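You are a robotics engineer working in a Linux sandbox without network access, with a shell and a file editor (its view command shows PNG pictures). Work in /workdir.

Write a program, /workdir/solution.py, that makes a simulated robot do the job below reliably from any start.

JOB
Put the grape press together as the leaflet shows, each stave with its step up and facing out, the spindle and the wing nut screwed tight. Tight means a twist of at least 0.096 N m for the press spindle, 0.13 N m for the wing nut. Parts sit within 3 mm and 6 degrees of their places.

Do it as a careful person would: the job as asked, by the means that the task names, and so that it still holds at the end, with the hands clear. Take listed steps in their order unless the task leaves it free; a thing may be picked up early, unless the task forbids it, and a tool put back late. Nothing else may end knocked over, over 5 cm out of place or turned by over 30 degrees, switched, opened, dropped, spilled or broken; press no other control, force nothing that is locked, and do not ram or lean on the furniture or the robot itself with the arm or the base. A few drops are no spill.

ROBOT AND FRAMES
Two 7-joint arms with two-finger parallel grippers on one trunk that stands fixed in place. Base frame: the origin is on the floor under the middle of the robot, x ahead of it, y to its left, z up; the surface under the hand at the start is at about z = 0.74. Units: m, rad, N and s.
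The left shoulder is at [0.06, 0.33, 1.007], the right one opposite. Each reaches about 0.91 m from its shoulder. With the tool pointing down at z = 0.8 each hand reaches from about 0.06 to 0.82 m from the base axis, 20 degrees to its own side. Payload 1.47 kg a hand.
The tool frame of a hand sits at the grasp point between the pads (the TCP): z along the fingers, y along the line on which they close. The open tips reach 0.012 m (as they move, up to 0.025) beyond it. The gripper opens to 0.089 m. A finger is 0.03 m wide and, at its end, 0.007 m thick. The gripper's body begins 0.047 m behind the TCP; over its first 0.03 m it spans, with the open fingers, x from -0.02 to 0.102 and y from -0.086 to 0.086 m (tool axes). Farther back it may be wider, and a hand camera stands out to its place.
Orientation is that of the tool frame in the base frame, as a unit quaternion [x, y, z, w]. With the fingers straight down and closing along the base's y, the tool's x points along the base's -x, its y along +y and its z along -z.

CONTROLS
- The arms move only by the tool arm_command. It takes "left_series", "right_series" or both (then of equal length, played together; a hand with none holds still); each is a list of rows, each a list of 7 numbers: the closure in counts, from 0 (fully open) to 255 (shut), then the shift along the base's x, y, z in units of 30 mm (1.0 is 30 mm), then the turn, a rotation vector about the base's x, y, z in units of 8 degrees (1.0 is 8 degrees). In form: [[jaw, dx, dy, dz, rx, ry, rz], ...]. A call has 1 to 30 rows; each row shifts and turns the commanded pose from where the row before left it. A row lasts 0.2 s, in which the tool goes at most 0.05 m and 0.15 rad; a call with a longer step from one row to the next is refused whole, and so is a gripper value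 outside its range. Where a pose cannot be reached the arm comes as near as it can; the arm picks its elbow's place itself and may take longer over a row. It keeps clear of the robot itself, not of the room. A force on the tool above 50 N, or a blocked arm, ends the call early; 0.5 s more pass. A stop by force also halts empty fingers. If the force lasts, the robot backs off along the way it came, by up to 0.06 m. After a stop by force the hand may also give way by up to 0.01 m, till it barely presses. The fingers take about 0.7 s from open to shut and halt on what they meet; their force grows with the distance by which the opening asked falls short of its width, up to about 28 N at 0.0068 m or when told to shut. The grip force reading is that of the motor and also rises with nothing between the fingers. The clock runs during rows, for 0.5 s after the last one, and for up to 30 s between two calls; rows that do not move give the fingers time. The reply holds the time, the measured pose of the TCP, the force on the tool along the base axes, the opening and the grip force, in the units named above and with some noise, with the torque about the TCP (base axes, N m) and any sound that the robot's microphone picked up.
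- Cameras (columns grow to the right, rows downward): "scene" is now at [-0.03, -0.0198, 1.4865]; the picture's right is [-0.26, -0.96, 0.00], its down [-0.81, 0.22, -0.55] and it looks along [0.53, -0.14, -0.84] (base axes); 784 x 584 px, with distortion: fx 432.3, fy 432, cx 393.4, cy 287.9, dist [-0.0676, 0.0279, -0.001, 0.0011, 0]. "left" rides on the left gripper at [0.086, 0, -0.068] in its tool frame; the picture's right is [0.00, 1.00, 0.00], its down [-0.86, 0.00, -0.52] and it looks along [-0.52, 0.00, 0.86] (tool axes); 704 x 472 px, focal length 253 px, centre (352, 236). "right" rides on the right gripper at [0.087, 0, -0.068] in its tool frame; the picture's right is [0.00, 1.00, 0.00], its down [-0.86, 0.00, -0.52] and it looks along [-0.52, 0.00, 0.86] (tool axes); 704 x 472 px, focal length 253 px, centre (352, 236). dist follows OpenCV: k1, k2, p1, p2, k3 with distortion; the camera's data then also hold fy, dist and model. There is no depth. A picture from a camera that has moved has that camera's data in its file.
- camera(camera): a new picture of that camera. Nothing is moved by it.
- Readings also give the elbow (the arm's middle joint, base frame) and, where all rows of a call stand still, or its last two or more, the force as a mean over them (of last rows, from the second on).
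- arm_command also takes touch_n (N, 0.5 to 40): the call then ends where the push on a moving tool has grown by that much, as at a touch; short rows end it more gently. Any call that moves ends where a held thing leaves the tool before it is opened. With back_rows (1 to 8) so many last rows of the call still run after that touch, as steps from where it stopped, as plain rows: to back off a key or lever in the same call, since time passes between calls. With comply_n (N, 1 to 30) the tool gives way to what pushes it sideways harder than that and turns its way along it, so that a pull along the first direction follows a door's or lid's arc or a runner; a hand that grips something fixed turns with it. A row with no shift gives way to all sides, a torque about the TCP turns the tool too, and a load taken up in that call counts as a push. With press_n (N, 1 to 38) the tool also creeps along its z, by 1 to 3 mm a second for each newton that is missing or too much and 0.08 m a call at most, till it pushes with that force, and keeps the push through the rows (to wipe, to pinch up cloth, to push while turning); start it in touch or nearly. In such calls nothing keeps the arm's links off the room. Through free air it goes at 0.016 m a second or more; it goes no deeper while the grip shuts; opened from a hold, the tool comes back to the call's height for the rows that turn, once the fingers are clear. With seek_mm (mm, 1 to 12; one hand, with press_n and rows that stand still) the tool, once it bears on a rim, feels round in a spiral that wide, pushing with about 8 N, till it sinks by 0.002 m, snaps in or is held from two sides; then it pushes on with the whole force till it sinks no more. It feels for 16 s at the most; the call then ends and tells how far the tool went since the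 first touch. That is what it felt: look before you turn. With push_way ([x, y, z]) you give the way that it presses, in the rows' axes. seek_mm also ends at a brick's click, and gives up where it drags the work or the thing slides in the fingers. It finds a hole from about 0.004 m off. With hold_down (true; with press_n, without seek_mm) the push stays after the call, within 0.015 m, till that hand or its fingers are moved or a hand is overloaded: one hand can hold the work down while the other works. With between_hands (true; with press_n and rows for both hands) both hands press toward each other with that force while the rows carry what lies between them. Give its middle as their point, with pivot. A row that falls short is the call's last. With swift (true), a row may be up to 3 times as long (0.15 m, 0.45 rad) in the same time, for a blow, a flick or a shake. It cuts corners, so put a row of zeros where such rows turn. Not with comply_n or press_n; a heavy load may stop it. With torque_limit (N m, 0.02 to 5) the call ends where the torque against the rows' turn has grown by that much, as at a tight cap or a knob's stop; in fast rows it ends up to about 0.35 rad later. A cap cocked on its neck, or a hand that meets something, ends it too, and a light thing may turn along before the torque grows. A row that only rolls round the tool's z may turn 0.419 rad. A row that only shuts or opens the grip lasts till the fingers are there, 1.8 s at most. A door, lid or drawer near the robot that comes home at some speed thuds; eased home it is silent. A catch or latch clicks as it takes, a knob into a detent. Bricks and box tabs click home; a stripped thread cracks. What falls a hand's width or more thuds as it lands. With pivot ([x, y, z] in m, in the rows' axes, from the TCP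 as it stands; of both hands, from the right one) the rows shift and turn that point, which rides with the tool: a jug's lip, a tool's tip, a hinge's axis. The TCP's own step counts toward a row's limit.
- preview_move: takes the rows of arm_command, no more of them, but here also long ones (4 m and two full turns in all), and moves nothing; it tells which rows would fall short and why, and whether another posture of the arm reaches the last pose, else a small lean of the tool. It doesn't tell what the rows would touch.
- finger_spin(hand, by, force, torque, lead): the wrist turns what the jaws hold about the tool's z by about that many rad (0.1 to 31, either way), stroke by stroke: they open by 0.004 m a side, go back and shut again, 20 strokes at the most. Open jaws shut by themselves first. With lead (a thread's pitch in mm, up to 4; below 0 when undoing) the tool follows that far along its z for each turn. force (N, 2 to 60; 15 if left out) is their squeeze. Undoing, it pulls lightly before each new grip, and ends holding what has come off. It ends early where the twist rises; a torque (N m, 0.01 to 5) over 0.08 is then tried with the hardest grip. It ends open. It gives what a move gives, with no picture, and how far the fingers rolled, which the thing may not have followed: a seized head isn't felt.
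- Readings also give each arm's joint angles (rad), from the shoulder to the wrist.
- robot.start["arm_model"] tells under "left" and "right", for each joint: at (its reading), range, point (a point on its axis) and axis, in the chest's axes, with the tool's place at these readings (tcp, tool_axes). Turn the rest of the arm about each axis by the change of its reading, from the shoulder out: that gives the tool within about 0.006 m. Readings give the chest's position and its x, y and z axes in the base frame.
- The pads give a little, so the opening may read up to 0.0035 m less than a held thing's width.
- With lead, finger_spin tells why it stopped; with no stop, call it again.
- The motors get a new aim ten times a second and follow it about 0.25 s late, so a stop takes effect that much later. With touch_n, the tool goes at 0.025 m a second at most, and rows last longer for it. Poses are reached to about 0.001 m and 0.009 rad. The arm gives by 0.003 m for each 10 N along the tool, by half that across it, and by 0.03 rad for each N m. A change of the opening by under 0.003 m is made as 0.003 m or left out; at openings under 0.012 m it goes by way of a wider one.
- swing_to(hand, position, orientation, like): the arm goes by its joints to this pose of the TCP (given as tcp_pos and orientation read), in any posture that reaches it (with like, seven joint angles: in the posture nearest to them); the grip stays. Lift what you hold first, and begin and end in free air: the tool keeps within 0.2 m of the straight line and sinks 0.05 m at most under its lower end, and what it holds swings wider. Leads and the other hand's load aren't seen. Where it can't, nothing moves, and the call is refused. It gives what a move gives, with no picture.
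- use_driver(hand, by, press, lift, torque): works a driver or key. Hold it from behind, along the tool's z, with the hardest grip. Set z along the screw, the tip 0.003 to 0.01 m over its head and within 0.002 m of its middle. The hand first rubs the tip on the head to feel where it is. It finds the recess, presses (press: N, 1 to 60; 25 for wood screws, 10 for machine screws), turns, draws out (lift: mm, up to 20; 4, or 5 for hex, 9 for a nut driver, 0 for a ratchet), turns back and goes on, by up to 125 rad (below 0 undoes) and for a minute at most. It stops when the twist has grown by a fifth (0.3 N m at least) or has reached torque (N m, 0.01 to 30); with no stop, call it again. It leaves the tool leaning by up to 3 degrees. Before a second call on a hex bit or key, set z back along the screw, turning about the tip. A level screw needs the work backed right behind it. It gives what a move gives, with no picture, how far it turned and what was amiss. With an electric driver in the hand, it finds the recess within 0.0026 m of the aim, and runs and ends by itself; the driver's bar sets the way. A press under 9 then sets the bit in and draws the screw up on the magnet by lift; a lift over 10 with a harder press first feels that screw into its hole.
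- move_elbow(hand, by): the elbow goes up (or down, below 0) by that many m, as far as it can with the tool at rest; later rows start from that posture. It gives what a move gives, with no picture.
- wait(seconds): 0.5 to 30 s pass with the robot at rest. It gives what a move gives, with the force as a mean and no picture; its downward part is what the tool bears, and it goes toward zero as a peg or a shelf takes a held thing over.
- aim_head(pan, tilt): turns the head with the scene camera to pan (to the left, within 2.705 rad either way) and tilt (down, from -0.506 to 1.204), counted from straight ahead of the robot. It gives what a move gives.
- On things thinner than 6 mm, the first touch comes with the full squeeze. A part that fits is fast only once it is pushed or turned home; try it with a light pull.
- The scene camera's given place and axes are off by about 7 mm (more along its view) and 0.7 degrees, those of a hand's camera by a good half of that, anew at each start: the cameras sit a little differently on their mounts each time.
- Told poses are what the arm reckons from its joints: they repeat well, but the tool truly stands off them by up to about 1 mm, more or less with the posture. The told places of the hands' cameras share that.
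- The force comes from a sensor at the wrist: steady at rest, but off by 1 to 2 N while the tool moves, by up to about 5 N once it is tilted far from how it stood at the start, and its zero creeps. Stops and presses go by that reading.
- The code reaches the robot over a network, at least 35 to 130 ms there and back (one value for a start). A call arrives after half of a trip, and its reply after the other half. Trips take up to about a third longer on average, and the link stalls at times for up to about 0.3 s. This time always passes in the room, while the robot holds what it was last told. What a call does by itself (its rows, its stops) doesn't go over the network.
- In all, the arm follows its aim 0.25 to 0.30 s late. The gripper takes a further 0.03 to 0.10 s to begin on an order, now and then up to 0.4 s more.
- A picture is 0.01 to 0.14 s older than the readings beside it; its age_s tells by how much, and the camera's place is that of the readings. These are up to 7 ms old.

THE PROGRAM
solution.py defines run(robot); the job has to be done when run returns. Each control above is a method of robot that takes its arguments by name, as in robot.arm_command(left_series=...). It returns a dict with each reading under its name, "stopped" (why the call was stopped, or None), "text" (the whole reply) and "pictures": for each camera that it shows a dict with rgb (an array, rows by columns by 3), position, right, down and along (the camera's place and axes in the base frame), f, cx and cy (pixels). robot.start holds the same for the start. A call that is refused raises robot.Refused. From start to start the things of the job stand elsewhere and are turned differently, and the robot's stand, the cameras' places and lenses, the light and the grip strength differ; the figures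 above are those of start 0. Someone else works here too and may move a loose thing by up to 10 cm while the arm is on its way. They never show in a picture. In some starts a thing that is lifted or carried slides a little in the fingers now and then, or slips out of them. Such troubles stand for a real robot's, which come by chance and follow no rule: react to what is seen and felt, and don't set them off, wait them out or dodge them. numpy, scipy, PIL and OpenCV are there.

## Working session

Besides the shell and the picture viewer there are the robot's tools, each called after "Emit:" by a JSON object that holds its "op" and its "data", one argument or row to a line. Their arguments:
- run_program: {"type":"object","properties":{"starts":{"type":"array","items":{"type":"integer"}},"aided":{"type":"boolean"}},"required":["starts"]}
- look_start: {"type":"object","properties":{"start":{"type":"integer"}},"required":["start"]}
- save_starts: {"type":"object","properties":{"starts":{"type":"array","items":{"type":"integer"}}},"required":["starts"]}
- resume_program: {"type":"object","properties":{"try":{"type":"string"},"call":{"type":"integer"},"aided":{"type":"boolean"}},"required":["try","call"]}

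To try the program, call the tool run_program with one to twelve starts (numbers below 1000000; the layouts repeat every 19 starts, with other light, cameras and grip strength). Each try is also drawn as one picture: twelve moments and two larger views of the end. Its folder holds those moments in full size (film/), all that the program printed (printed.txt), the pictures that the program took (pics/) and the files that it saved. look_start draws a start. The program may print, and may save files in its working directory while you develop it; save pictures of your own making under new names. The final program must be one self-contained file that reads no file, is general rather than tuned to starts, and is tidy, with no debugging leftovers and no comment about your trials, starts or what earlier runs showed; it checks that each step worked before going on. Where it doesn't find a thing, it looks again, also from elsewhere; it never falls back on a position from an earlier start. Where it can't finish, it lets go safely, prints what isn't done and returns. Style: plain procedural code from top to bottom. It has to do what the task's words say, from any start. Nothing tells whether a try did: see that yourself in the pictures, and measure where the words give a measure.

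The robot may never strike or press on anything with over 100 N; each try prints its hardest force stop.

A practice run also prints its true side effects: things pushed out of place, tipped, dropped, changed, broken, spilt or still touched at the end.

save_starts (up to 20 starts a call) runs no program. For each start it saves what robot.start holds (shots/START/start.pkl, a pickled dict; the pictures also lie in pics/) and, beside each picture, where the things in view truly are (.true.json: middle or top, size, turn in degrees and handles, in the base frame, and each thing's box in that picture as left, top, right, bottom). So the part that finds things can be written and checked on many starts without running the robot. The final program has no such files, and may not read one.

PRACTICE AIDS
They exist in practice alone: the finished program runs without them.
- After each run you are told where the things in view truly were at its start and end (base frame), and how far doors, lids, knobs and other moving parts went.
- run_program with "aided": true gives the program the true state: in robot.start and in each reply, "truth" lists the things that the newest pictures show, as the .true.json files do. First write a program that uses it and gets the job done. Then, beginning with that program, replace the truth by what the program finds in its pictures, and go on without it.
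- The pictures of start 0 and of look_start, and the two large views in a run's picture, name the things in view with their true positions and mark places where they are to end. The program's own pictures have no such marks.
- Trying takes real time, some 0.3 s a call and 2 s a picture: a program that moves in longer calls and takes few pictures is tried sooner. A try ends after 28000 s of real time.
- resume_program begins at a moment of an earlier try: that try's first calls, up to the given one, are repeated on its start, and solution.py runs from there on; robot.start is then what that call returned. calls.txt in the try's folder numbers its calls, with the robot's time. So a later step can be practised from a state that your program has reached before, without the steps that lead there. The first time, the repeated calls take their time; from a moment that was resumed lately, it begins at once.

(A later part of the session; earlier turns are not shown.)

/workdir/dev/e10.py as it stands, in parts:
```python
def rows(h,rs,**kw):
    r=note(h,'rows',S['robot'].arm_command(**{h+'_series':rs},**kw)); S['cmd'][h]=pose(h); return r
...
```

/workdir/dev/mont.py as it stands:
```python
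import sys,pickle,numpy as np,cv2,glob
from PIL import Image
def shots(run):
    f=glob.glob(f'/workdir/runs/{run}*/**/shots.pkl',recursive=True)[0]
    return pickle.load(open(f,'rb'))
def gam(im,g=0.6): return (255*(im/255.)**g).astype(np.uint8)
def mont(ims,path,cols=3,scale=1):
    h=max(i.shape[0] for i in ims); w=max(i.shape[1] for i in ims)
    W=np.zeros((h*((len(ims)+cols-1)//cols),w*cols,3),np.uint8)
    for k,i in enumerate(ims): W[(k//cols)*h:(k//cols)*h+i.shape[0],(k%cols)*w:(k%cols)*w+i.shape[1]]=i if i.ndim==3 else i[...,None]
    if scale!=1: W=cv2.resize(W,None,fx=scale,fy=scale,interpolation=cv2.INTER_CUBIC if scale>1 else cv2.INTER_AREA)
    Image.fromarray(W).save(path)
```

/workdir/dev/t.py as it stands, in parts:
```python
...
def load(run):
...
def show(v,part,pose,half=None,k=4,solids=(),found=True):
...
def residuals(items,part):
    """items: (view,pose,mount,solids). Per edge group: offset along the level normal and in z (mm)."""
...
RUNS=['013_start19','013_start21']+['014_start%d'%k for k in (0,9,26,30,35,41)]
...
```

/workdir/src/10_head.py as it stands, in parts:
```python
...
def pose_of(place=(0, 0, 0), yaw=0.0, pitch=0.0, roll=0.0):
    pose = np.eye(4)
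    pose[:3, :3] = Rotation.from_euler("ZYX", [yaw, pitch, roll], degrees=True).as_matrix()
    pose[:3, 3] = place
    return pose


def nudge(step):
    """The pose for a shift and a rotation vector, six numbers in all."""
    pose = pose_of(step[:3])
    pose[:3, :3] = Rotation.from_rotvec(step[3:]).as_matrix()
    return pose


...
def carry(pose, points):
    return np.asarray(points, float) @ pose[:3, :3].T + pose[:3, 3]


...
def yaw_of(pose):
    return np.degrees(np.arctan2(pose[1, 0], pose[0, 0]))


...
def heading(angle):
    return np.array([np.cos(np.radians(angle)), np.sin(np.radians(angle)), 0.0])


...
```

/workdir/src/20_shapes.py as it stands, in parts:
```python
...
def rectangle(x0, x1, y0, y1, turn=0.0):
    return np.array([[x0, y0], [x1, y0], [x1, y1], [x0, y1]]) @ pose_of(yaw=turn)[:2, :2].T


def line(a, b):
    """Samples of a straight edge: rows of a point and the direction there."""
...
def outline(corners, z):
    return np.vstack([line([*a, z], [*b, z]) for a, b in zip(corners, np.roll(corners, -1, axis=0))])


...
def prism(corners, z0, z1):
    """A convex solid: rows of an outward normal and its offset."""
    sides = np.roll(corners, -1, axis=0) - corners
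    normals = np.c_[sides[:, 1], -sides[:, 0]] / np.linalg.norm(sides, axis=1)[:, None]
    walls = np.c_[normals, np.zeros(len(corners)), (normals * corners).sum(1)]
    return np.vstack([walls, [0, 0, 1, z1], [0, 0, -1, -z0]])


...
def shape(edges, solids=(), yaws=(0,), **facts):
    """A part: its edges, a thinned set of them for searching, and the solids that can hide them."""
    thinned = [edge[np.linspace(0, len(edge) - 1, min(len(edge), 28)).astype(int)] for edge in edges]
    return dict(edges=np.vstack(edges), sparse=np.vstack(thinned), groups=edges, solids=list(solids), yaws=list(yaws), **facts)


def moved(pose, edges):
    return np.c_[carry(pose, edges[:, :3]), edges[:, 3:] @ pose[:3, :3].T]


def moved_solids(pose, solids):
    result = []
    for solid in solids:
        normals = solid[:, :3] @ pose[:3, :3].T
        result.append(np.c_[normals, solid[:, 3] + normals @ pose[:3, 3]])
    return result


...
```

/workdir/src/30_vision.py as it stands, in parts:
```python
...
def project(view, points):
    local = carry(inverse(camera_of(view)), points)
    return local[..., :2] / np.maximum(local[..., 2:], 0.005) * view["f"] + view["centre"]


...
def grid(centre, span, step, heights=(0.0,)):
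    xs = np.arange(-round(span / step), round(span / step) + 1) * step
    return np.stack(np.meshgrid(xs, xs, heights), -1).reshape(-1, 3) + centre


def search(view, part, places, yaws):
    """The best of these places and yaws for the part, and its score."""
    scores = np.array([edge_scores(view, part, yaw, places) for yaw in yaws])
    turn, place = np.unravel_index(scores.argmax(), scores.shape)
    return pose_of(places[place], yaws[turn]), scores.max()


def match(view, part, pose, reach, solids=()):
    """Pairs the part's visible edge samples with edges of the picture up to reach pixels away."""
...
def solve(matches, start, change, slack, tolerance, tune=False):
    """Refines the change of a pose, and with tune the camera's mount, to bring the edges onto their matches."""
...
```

View /workdir/pics/a.png

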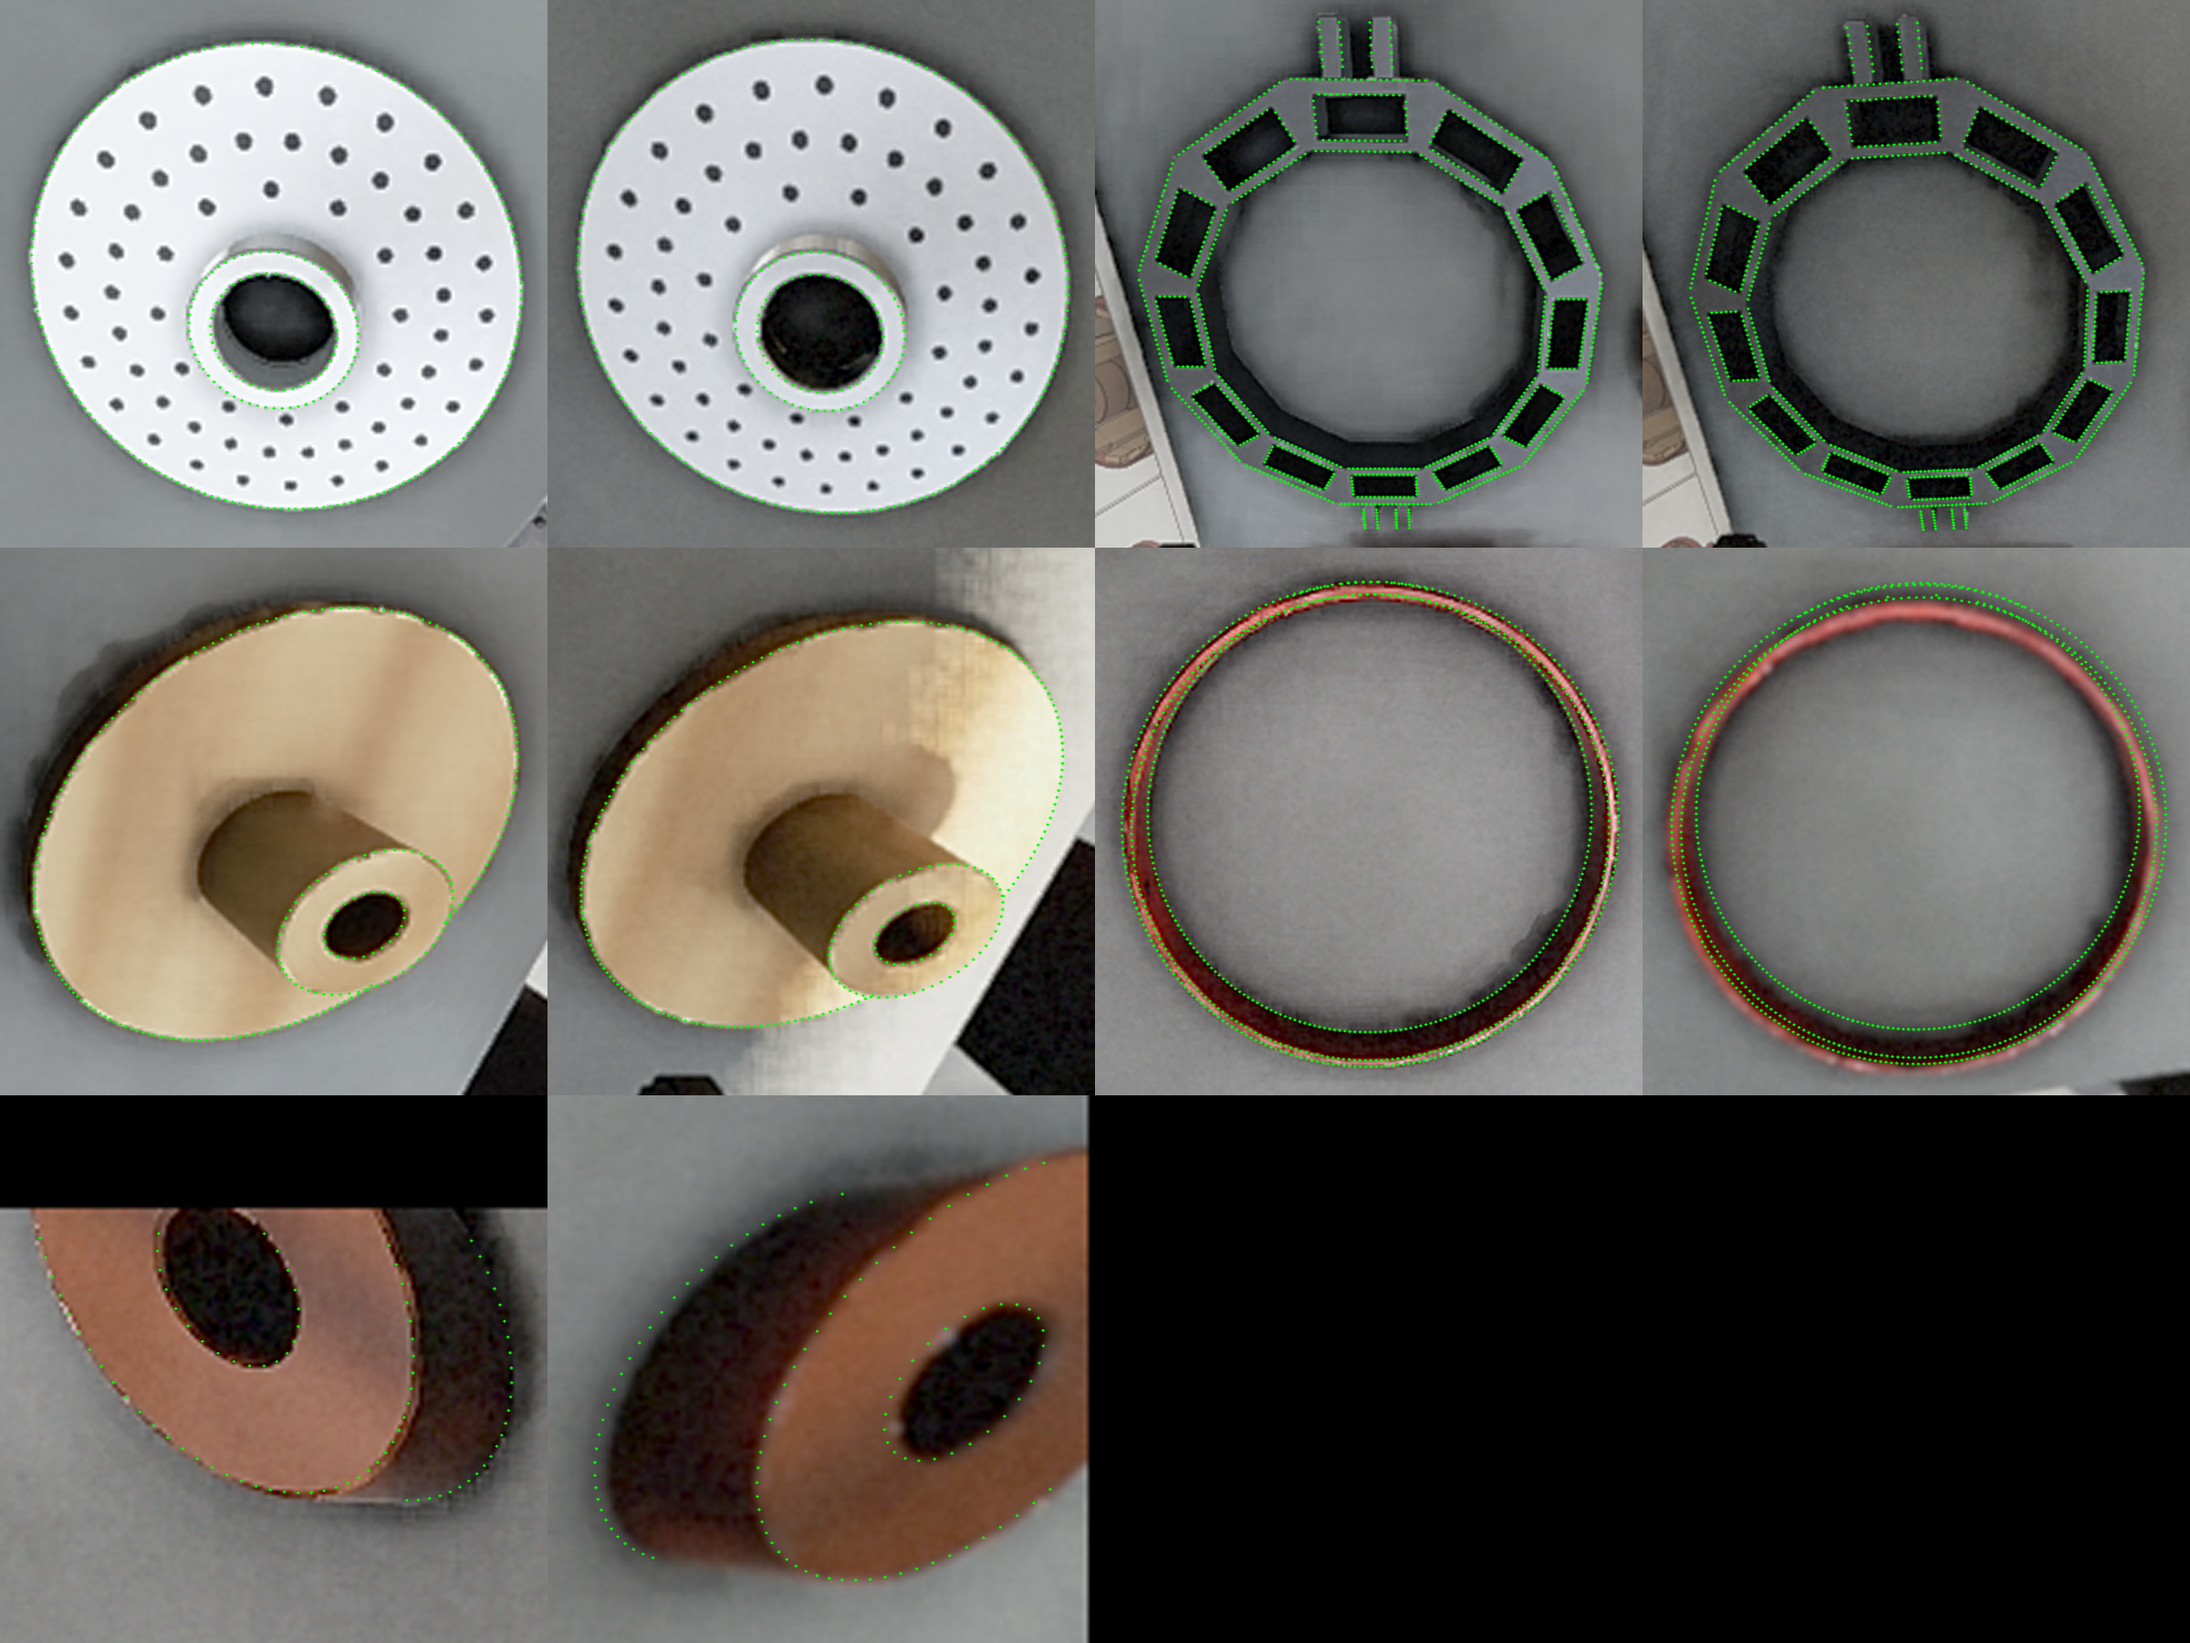

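```bash
cd /workdir; cat > dev/t5.py <<'EOF'
exec(open('/workdir/dev/t.py').read())
cal=pickle.load(open('dev/cal.pkl','rb')); ims=[]; items=[]; R={}
SLOTS=[pose_of((x,y,0.006)) for x in (0.03,-0.03) for y in np.arange(-2.5,3)*0.05]
def group(part,poses):
    return shape([np.vstack([moved(p,g) for p in poses]) for g in part['groups']],[s for p in poses for s in moved_solids(p,part['solids'])])
RACK=group(STAVE,SLOTS)
for run in RUNS[2:]:
    V,T=load(run); h='left'; m,b=cal[run,h]; state[h]['mount']=m
    st=[t for t in T if t['name']=='oak stave']; c=np.mean([t['centre'] for t in st],0); c[2]=b[2,3]
    p0=pose_of(c,st[0]['yaw']-90)
    vs=[v for v in V if v['name'] in ('rackA','rackB','stave')]
    p,q=fit(vs,RACK,p0,LYING,reaches=(3,3,2,2,1.5)); items+=[(v,p,m,()) for v in vs]; R[run]=p
    print(run,(p[:3,3]-p0[:3,3])*1e3,'%.2f q%.2f'%(yaw_of(p)-yaw_of(p0),q),np.array([(fit([v],RACK,p,LYING)[0][:2,3]-p[:2,3])*1000 for v in vs]).ravel().round(1))
    if run[-2:] in ('26','35'):
        for v in vs[:3]:
            ims.append(show(v,dict(RACK,edges=group(STAVE,[SLOTS[i] for i in (0,1,2,6,7,8)])['edges']),p,k=660))
residuals(items,RACK); pickle.dump(R,open('dev/rack.pkl','wb'))
mont(ims,'pics/a.png',3)
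EOF
python3 dev/t5.py
```

```text
014_start0 [ 0.25  0.4  -0.15] -0.22 q0.70 [ 0.1  0.8  0.4 -0.2 -0.3 -0.5 -0.4 -0.1]
014_start9 [ 0.55 -1.38 -0.29] -0.33 q0.58 [-0.1  0.3  0.6 -0.2  0.3 -0.6 -0.1  0.2]
014_start26 [-0.7   0.77  0.86] -0.33 q0.75 [-0.2  0.2  0.6 -0.3  0.2 -0.2 -0.3  0. ]
014_start30 [-0.17 -2.12  0.26] -0.16 q0.61 [-0.2  0.1  0.6 -0.3 -0.2 -0.9 -0.  -0.3]
014_start35 [-1.52 -0.56  0.99] -0.06 q0.44 [-0.9 -0.1  0.2 -0.8 -0.5 -0.7 -0.4 -0.7]
014_start41 [-0.75  0.65  0.05] 0.43 q0.55 [-0.3 -0.   0.7  0.3  0.  -0.3 -0.  -0.3]
0 p0 [  25.75 -137.    111.  ] out,z [-0.14 -0.51] n 6233 vis 6690 close 0.64 mad 0.47
1 p0 [  25.71 -139.     91.  ] out,z [-0.23  0.92] n 5706 vis 6149 close 0.55 mad 0.45
2 p0 [  24.   -139.     27.97] out,z [-0.09  0.08] n 18536 vis 19222 close 0.60 mad 0.63
3 p0 [  24.  -137.    93.8] out,z [ 0.09 -0.09] n 5892 vis 6369 close 0.50 mad 0.72
```

View /workdir/pics/a.png

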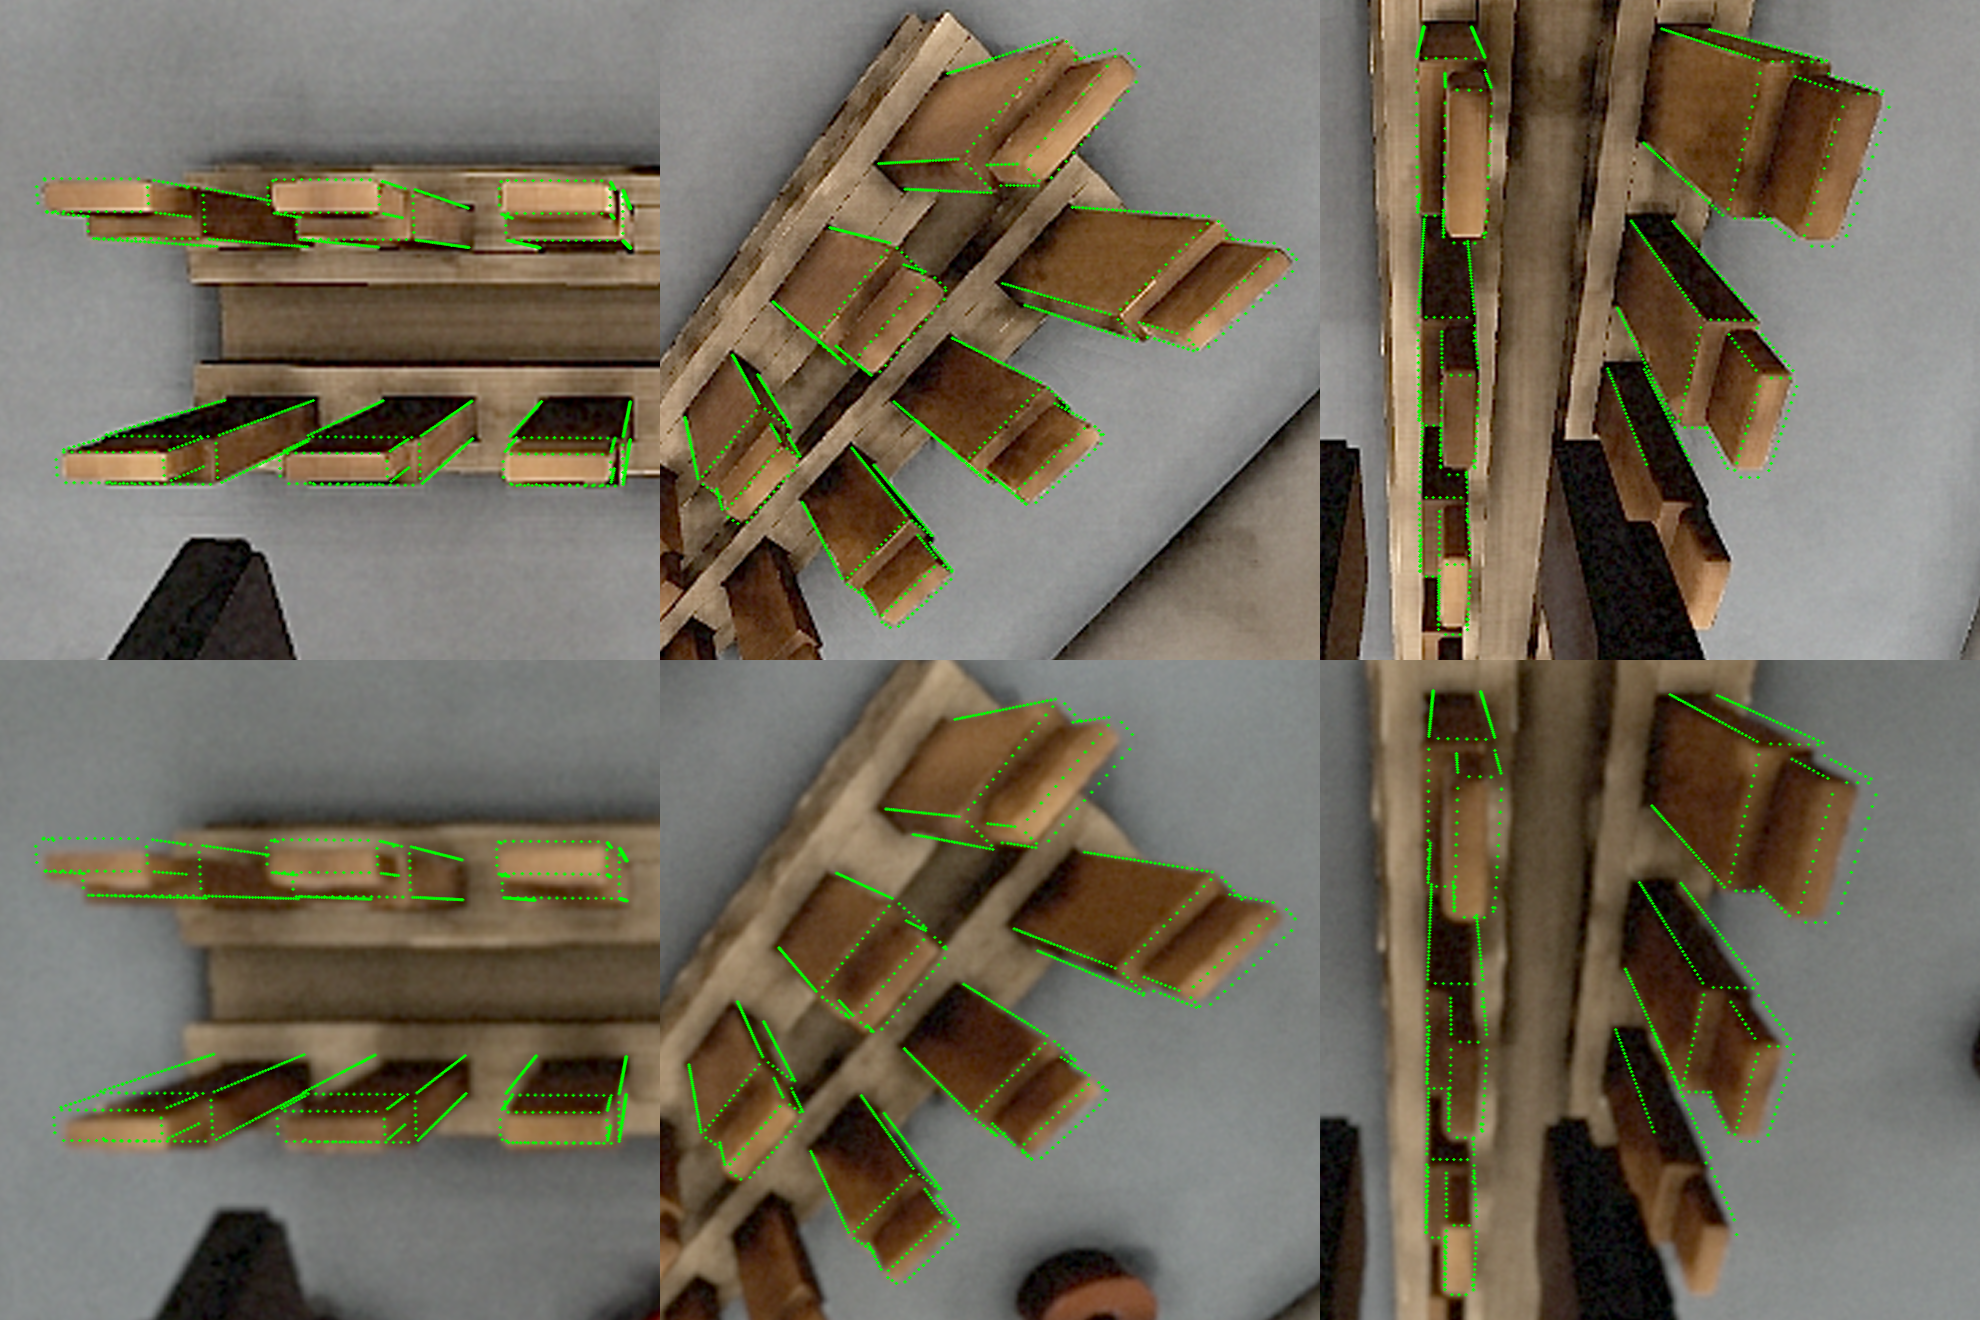

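```bash
cd /workdir; cat > dev/t6.py <<'EOF'
exec(open('/workdir/dev/t.py').read())
cal=pickle.load(open('dev/cal.pkl','rb'))
for run in RUNS:
    V,T=load(run); b=[t for t in T if t['name']=='press base'][0]
    guess=pose_of(np.r_[np.array(b['centre'][:2])+0.0125*heading(b['yaw']+90)[:2],0.74],b['yaw']+90)
    for h in ('right','left'):
        vs=[v for v in V if v['hand']==h and v['name'].startswith('cal')]
        m,p0=cal[run,h]; state[h]['mount']=m.copy()
        p,q=fit(vs,BASE,p0,FREE,tune=True,reaches=(2,1.5,1.5))
        print(run[4:],h[0],(p0[:3,3]-guess[:3,3])*1000,(carry(p,[0,0,.056])-carry(guess,[0,0,.056]))*1000,'tilt',p[:2,2]*1000,'q%.2f'%q,(state[h]['mount']-m)*1000)
        if run[-2:] in ('35','30','19'):
            for v in vs:
                pi,qi=fit([v],BASE,p,FREE); print('      ',v['name'],(carry(pi,[0,0,.056])-carry(p,[0,0,.056]))*1000,Rotation.from_matrix(pi[:3,:3]@p[:3,:3].T).as_rotvec()*1000,'%.2f'%qi)
EOF
python3 dev/t6.py
```

```text
start19 r [-0.42 -0.1  -0.56] [-0.41 -0.02 -0.59] tilt [0.17 1.97] q0.92 [ 0.   -0.02  0.04 -0.05 -0.03  0.15]
       cal0 [-0.19 -0.14 -0.17] [ 5.67 -1.04 -5.24] 0.84
       cal1 [-0.02  0.21  0.15] [ 1.88  1.59 -3.66] 0.91
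       cal2 [ 0.18 -0.21 -0.22] [ 0.71 -0.46  1.53] 0.94
       cal3 [ 0.25 -0.05  0.09] [ 0.14  4.06 -0.28] 0.97
       cal4 [-0.11 -0.23  0.38] [2.01 2.55 0.83] 0.94
       cal5 [ 0.06 -0.15  0.16] [ 0.12  2.84 -3.58] 0.95
       cal6 [ 0.29 -0.12  0.22] [0.56 4.85 0.72] 0.90
       cal7 [0.19 0.16 0.27] [ 1.13  6.04 -0.99] 0.96
start19 l [ 2.23  1.11 -0.05] [ 2.24  1.08 -0.09] tilt [-0.09 -0.8 ] q0.88 [-0.05 -0.03  0.06 -0.05  0.17 -0.17]
       cal0 [-0.09 -0.15  0.13] [-4.04  0.    0.11] 0.95
       cal1 [ 0.25 -0.12  0.21] [ 0.75 -1.9  -0.6 ] 0.90
       cal2 [-0.44 -0.09  0.36] [-3.37  3.3  -5.71] 0.94
       cal3 [0.27 0.62 0.31] [-3.32  4.87  1.42] 0.93
       cal4 [-0.33  0.46  0.48] [ 2.71 -2.32 -0.27] 0.87
       cal5 [ 0.09  0.46 -0.  ] [-2.3   0.87  5.51] 0.90
       cal6 [0.1  0.07 0.34] [-0.52 -0.61  1.52] 0.88
       cal7 [0.31 0.03 0.14] [-1.03  7.01  0.73] 0.94
start21 r [ 0.13 -0.16 -0.85] [ 0.3  -0.1  -0.85] tilt [4.18 1.95] q0.89 [-0.07 -0.39  0.04 -1.31  0.28 -0.14]
start21 l [-0.17  2.56 -0.52] [-0.05  2.59 -0.58] tilt [ 3.34 -1.25] q0.86 [-0.22  0.17  0.19  0.73  0.75 -0.13]
start0 r [ 1.01 -0.59  0.03] [ 0.97 -0.51 -0.01] tilt [-0.79  2.01] q0.89 [-0.06 -0.08  0.01 -0.26  0.17  0.17]
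start0 l [0.53 0.97 1.46] [0.4  0.96 1.44] tilt [-3.27  0.41] q0.90 [ 0.09  0.11 -0.06  0.39 -0.21 -0.21]
start9 r [-0.29 -0.93  0.53] [-0.33 -0.86  0.51] tilt [-0.95  1.81] q0.89 [ 0.03 -0.11  0.02 -0.34 -0.07 -0.03]
start9 l [-0.03 -1.17  0.47] [ 0.08 -1.28  0.48] tilt [ 2.68 -3.13] q0.87 [-0.03 -0.16  0.03 -0.62  0.13 -0.15]
start26 r [ 0.59  0.31 -0.01] [ 0.57  0.25 -0.04] tilt [-0.51 -1.53] q0.90 [-0.04  0.02  0.    0.12  0.15 -0.15]
start26 l [-0.41  1.98  0.74] [-0.45  1.9   0.72] tilt [-0.55 -1.49] q0.90 [ 0.04  0.04  0.07  0.17 -0.11 -0.06]
start30 r [ 0.8  -0.06  0.73] [ 0.75 -0.08  0.71] tilt [-1.29 -0.43] q0.83 [ 0.    0.03 -0.02  0.1   0.02  0.03]
       cal0 [-0.12  0.16  0.53] [ 7.72 -3.15 -4.21] 0.87
       cal1 [-0.72  0.63  0.24] [-3.42 -0.73  0.87] 0.95
       cal2 [ 0.55 -0.79 -0.08] [ 4.42 -3.26  2.97] 0.93
       cal3 [ 0.3  -0.33  0.72] [-1.01  4.89 -0.46] 0.93
       cal4 [-0.23  0.04  0.16] [-2.38 -1.12  6.18] 0.91
       cal5 [-0.02 -0.22  0.03] [ 1.72  1.37 -0.13] 0.89
       cal6 [0.21 0.15 0.03] [-4.18  0.71 -4.42] 0.89
       cal7 [-0.14  0.28  0.13] [ 0.23  3.2  -1.63] 0.94
start30 l [-0.22 -1.42  0.41] [-0.04 -1.34  0.38] tilt [4.5  2.33] q0.88 [-0.   -0.02  0.07  0.07  0.04 -0.15]
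       cal0 [ 0.01 -0.43  0.31] [-4.22 -5.08  3.22] 0.89
       cal1 [ 0.16 -0.02  0.28] [ 1.15  0.57 -0.34] 0.81
       cal2 [-0.01 -0.01 -0.22] [-2.84 -2.77 -1.8 ] 0.92
       cal3 [0.14 0.2  0.15] [ 0.53  2.3  -0.91] 0.95
       cal4 [-0.26  0.38  0.54] [ 7.26 -3.65  0.13] 0.93
       cal5 [-0.1   0.07 -0.1 ] [-0.8  -0.95  6.01] 0.92
       cal6 [ 0.06 -0.41  0.48] [ 7.9  -2.31 -1.2 ] 0.87
       cal7 [ 0.16 -0.04  0.18] [ 1.61  3.32 -0.16] 0.96
start35 r [0.06 0.89 0.02] [ 0.11  0.9  -0.01] tilt [1.29 0.21] q0.89 [ 0.06 -0.01  0.08  0.01 -0.22 -0.04]
       cal0 [-0.19 -0.58  0.15] [ 9.82 -3.32 -4.89] 0.88
       cal1 [0.08 0.19 0.13] [ 1.46  1.05 -0.72] 0.96
       cal2 [ 0.31 -0.38 -0.18] [-0.6  -0.58  0.95] 0.95
       cal3 [-0.   -0.16  0.17] [ 1.18  0.99 -0.74] 0.94
       cal4 [-0.3  -0.41  0.09] [ 2.43 -2.16  7.23] 0.94
       cal5 [-0.13  0.09  0.07] [-1.44 -0.02  0.31] 0.94
       cal6 [ 0.41  0.13 -0.24] [0.08 1.79 0.6 ] 0.82
       cal7 [0.22 0.15 0.24] [-0.03  5.14 -0.85] 0.94
start35 l [-2.29 -0.14  0.32] [-2.1  -0.24  0.23] tilt [ 6.14 -2.23] q0.81 [ 0.07 -0.3   0.23 -0.94 -0.36  0.16]
       cal0 [-0.42  0.17  0.18] [-9.2  -3.32  1.86] 0.88
       cal1 [ 0.3  -0.4  -0.08] [ 0.64 -3.31 -2.48] 0.80
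       cal2 [-0.34 -0.17  0.08] [-4.2   3.75  2.7 ] 0.79
       cal3 [ 0.52  0.74 -0.32] [-3.11  6.7   1.85] 0.92
       cal4 [-0.04  0.14 -0.09] [ 0.42 -2.25  0.08] 0.85
       cal5 [-0.04  0.36 -0.27] [-4.24 -0.93 -2.16] 0.92
       cal6 [-0.05 -0.08  0.3 ] [ 1.87 -3.89 -3.74] 0.80
       cal7 [0.51 0.08 0.65] [-3.1   8.87 -2.4 ] 0.92
start41 r [0.64 0.05 0.45] [0.65 0.14 0.48] tilt [0.12 1.64] q0.88 [-0.04 -0.14 -0.06 -0.48  0.15 -0.1 ]
start41 l [-0.4   1.24 -0.38] [-0.27  1.2  -0.35] tilt [ 3.81 -1.19] q0.88 [-0.04 -0.15  0.02 -0.55  0.14 -0.28]
```

```bash
cd /workdir; python3 - <<'EOF'
s=open('dev/t5.py').read()
s=s.replace("    p,q=fit(vs,RACK,p0,LYING,reaches=(3,3,2,2,1.5));","    p1,sc=search(vs[0],RACK,grid(p0[:3,3],0.006,0.001),[yaw_of(p0)]); print(sc)\n    p,q=fit(vs,RACK,p1,[.005,.005,.001,1e-5,1e-5,.05],reaches=(3,3,2,2,1.5));")
s=s.replace("residuals(items,RACK);","""
G=[]
for z,c in ((0.105,STAVE_TENON),(0.085,STAVE_BODY)):
    for a,b in zip(c,np.roll(c,-1,0)): G.append(line([*a,z],[*b,z]))
for c in STAVE_BODY: G.append(line([*c,.02],[*c,.085]))
for c in STAVE_TENON: G.append(line([*c,.086],[*c,.104]))
residuals(items,group(shape(G,STAVE['solids']),SLOTS))
""").replace(" pickle.dump(R","pickle.dump(R")
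s+='''
def ortho(v,pose,z,hx,hy,res):
    X,Y=np.meshgrid(np.arange(-hx,hx,res),np.arange(-hy,hy,res),indexing='ij')
    px=project(v,carry(pose,np.stack([X,Y,X*0+z],-1))).astype(np.float32)
    im=cv2.remap(gam(v['rgb']),px[...,0],px[...,1],cv2.INTER_CUBIC)
    for x in np.arange(-hx,hx,0.01):
        for y in np.arange(-hy,hy,0.01): cv2.circle(im,(int(round((y+hy)/res)),int(round((x+hx)/res))),1,(0,255,0),-1)
    return im
V,T=load('014_start26'); state['left']['mount']=cal['014_start26','left'][0]
mont([ortho(v,R['014_start26'],0.024,0.06,0.18,0.0002) for v in V if v['name'] in ('rackA','stave')][:2],'pics/a.png',1)
'''
open('dev/t5.py','w').write(s)
EOF
python3 dev/t5.py
```

```text
0.5347461750848816
014_start0 [ 0.25  0.4  -0.18] -0.22 q0.70 [ 0.1  0.8  0.4 -0.1 -0.3 -0.5 -0.4 -0.1]
0.5393551931759624
014_start9 [ 0.6  -1.42 -0.32] -0.33 q0.58 [-0.1  0.3  0.5 -0.2  0.2 -0.5 -0.1  0.2]
0.6194347242350309
014_start26 [-0.71  0.79 -0.39] -0.31 q0.75 [-0.2  0.2  0.5 -0.3  0.2 -0.3 -0.2  0.1]
0.5690091100498379
014_start30 [-0.19 -2.31  0.32] -0.18 q0.62 [-0.2  0.3  0.6 -0.2 -0.2 -0.7  0.  -0.1]
0.48156345475516255
014_start35 [-2.36 -1.42  0.31] 0.49 q0.54 [-0.3  0.6  0.7  0.  -0.1 -0.3  0.1 -0.1]
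0.5218483618437036
014_start41 [-0.77  0.66 -0.  ] 0.44 q0.54 [-0.3 -0.   0.6  0.3  0.1 -0.4  0.  -0.3]
0 p0 [  25.75 -137.    111.  ] out,z [-0.09 -0.37] n 657 vis 659 close 0.78 mad 0.37
1 p0 [  31.   -135.15  111.  ] out,z [0.18 0.41] n 2638 vis 2672 close 0.71 mad 0.47
2 p0 [  29.25 -113.    111.  ] out,z [-0.28 -0.48] n 631 vis 669 close 0.57 mad 0.44
3 p0 [  24.   -114.85  111.  ] out,z [-0.16 -0.56] n 2590 vis 2688 close 0.71 mad 0.35
4 p0 [  25.71 -139.     91.  ] out,z [-0.03  1.41] n 1063 vis 1127 close 0.46 mad 0.37
5 p0 [  36.   -137.13   91.  ] out,z [-0.29  0.86] n 3004 vis 3186 close 0.54 mad 0.47
6 p0 [  34.29 -111.     91.  ] out,z [-0.24  1.31] n 845 vis 898 close 0.51 mad 0.44
7 p0 [  24.   -112.87   91.  ] out,z [-0.2   1.15] n 836 vis 945 close 0.60 mad 0.43
8 p0 [  24.   -139.     27.97] out,z [0.34 0.33] n 4769 vis 4861 close 0.61 mad 0.43
9 p0 [  36.   -139.     27.97] out,z [-0.38  0.17] n 6214 vis 6362 close 0.65 mad 0.44
10 p0 [  36.   -111.     27.97] out,z [-0.44 -0.35] n 5376 vis 5456 close 0.59 mad 0.46
11 p0 [  24.   -111.     27.97] out,z [ 0.51 -0.29] n 2400 vis 2468 close 0.56 mad 0.47
12 p0 [  24.  -137.    93.8] out,z [0.44 0.39] n 1590 vis 1690 close 0.52 mad 0.41
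13 p0 [  31.  -137.    93.8] out,z [-0.42  0.09] n 1700 vis 1830 close 0.53 mad 0.54
14 p0 [  31.  -113.    93.8] out,z [-0.14 -0.61] n 1699 vis 1838 close 0.43 mad 0.64
15 p0 [  24.  -113.    93.8] out,z [ 0.24 -0.28] n 972 vis 1004 close 0.62 mad 0.50
```

View /workdir/pics/a.png

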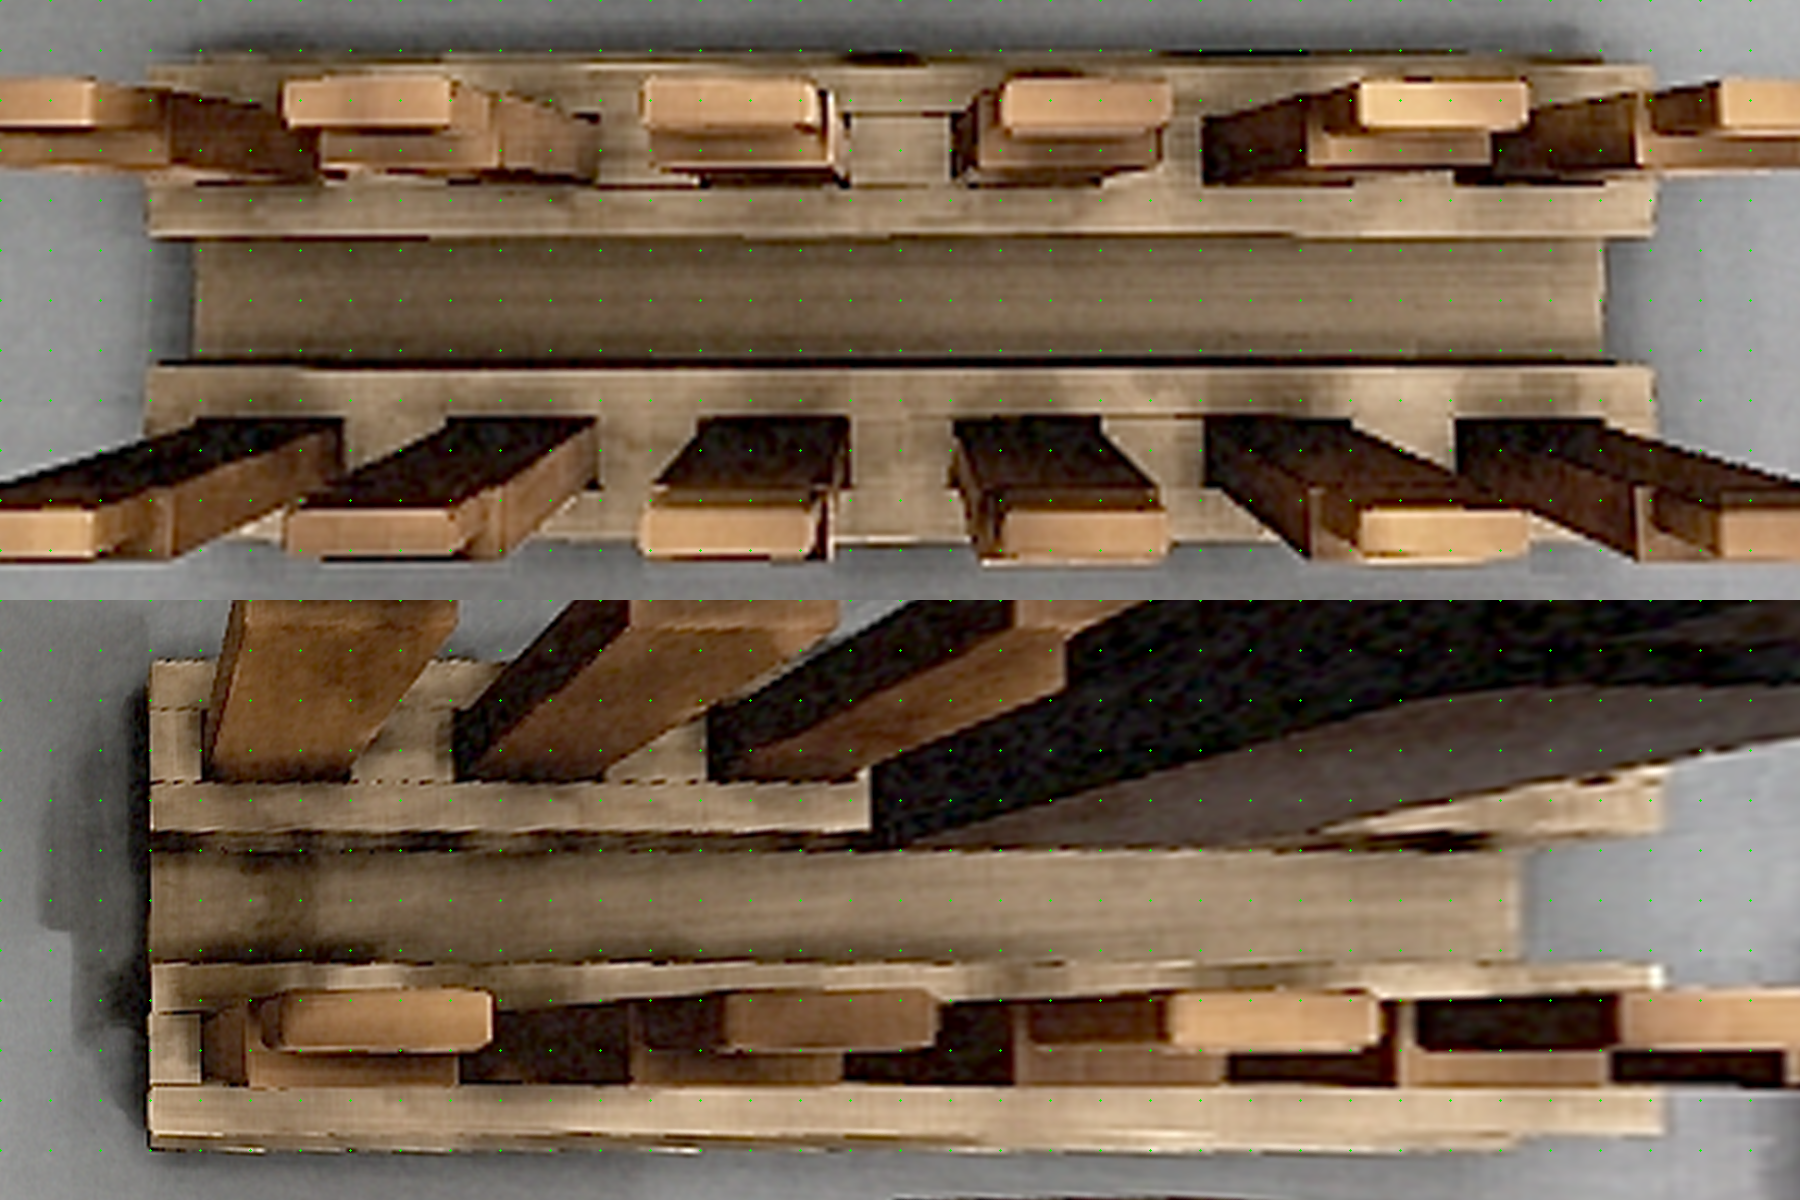

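```bash
cd /workdir; cat >> dev/t.py <<'EOF'
def tune(make,x,items,slack,rounds=4):
    """items: list of [views,pose,mount,solids]; fits geometry parameters (mm) with a free pose per item."""
    names=list(x); v0=np.array([x[n] for n in names],float)
    mk=lambda v:make(**{n:a*1e-3 for n,a in zip(names,v)})
    for it in range(rounds):
        part=mk(v0); D=[(mk(v0+np.eye(len(v0))[i]*1e-4)['edges'][:,:3]-part['edges'][:,:3])/1e-4 for i in range(len(v0))]
        from scipy.spatial import cKDTree
        tree=cKDTree(part['edges'][:,:3]); N=np.eye(len(v0))*3.; g=np.zeros(len(v0)); Q=[]
        for I in items:
            vs,p,m,sol=I; state[vs[0]['hand']]['mount']=m; p,q=fit(vs,part,p,slack,sol,reaches=(2.5,2,1.5)); I[1]=p; Q.append(q); rows=[];es=[]
            for v in vs:
                mm=match(v,part,p,2,sol)
                if not len(mm['points']): continue
                idx=tree.query(mm['points'])[1]; f=lambda P:((project(v,carry(p,P))-mm['pixels'])*mm['normals']).sum(1)
                e=f(mm['points']); rows.append(np.c_[np.array([(f(mm['points']+d[idx]*1e-2)-e)/1e-2 for d in D]).T,np.array([(f(carry(nudge(np.eye(6)[i]*1e-5),mm['points']))-e)/1e-5*slack[i] for i in range(6)]).T]); es.append(e)
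            A=np.vstack(rows); e=np.concatenate(es); w=1/(1+(e/0.5)**2); H=A.T@(A*w[:,None]); b=A.T@(e*w); n=len(v0)
            C=np.linalg.inv(H[n:,n:]+np.eye(6)*0.36); N+=H[:n,:n]-H[:n,n:]@C@H[n:,:n]; g+=b[:n]-H[:n,n:]@C@b[n:]
        v0=v0-1.5*np.linalg.solve(N,g)
    print({n:round(float(a),2) for n,a in zip(names,v0)},'q',np.array(Q))
    return mk(v0)
EOF
cat > dev/t7.py <<'EOF'
exec(open('/workdir/dev/t.py').read())
cal=pickle.load(open('dev/cal.pkl','rb')); R=pickle.load(open('dev/rack.pkl','rb'))
SLOTS=[pose_of((x,y,0.006)) for x in (0.03,-0.03) for y in np.arange(-2.5,3)*0.05]
def make(bt,bw,sz,t0,t1,tw,rz,r0,r1,rl):
    B,Tn=rectangle(-bt,bt,-bw,bw),rectangle(t0,t1,-tw,tw)
    st=shape([outline(Tn,0.105),outline(B,sz),np.vstack([line([*c,0.0221],[*c,0.085]) for c in B]),np.vstack([line([*c,0.0871],[*c,0.104]) for c in Tn])],[prism(B,0,sz),prism(Tn,0.08,0.105)])
    rails=[rectangle(r0,r1,-rl,rl,t) for t in (0,180)]
    return shape([np.vstack([moved(p,g) for p in SLOTS]) for g in st['groups']]+[outline(r,rz) for r in rails],[s for p in SLOTS for s in moved_solids(p,st['solids'])])
items=[]
for run in RUNS[2:]:
    V,T=load(run); items+=[[[v],R[run],cal[run,'left'][0],()] for v in V if v['name'] in ('rackA','rackB','stave')]
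part=tune(make,dict(bt=5.6,bw=13.8,sz=86,t0=-5.75,t1=1.0,tw=11.8,rz=25,r0=13.1,r1=47.2,rl=150.3),items,[.005,.005,.003,1e-5,1e-5,.05],6)
for k,run in enumerate(RUNS[2:]):
    P=np.array([[*I[1][:3,3],np.radians(yaw_of(I[1]))] for I in items[4*k:4*k+4]]); print(run,((P-P.mean(0))*1e3).round(1).tolist(),(P[:,2].mean()-cal[run,'left'][1][2,3])*1e3)
EOF
python3 dev/t7.py
```

```text
{'bt': 5.55, 'bw': 13.66, 'sz': 86.78, 't0': -5.66, 't1': 0.9, 'tw': 11.58, 'rz': 26.44, 'r0': 12.88, 'r1': 47.08, 'rl': 150.18} q [0.85 0.91 0.86 0.84 0.76 0.82 0.77 0.8  0.89 0.92 0.87 0.87 0.83 0.85 0.87 0.82 0.72 0.72 0.7  0.75 0.73 0.81 0.78 0.75]
014_start0 [[0.3, 0.6, -0.3, -0.4], [0.4, -0.3, 0.4, -0.2], [-0.2, -0.3, -0.1, 0.7], [-0.4, -0.0, -0.0, -0.0]] -0.9088745299903334
014_start9 [[0.1, 0.2, -0.4, -1.0], [0.2, -0.1, 0.0, 0.3], [0.0, -0.2, 0.1, 1.1], [-0.3, 0.1, 0.3, -0.5]] -0.6808161874807261
014_start26 [[-0.2, 0.2, -0.0, -0.7], [0.3, -0.2, 0.1, 0.0], [0.1, 0.0, -0.0, 0.5], [-0.2, -0.0, -0.1, 0.1]] -0.6635208273739757
014_start30 [[-0.1, 0.2, -0.2, -0.5], [0.3, 0.0, 0.1, 0.1], [0.0, -0.3, -0.1, -0.0], [-0.3, 0.1, 0.2, 0.4]] -0.5587939307470924
014_start35 [[-0.4, 0.2, -0.3, -1.6], [0.3, -0.2, -0.2, 1.4], [0.4, 0.1, 0.2, -0.2], [-0.4, -0.1, 0.3, 0.4]] -0.2805920348710744
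014_start41 [[-0.0, 0.1, -0.0, -0.2], [0.2, 0.2, -0.2, -0.1], [-0.1, -0.0, 0.2, -0.2], [-0.1, -0.2, 0.0, 0.5]] -0.37748442492580025
```

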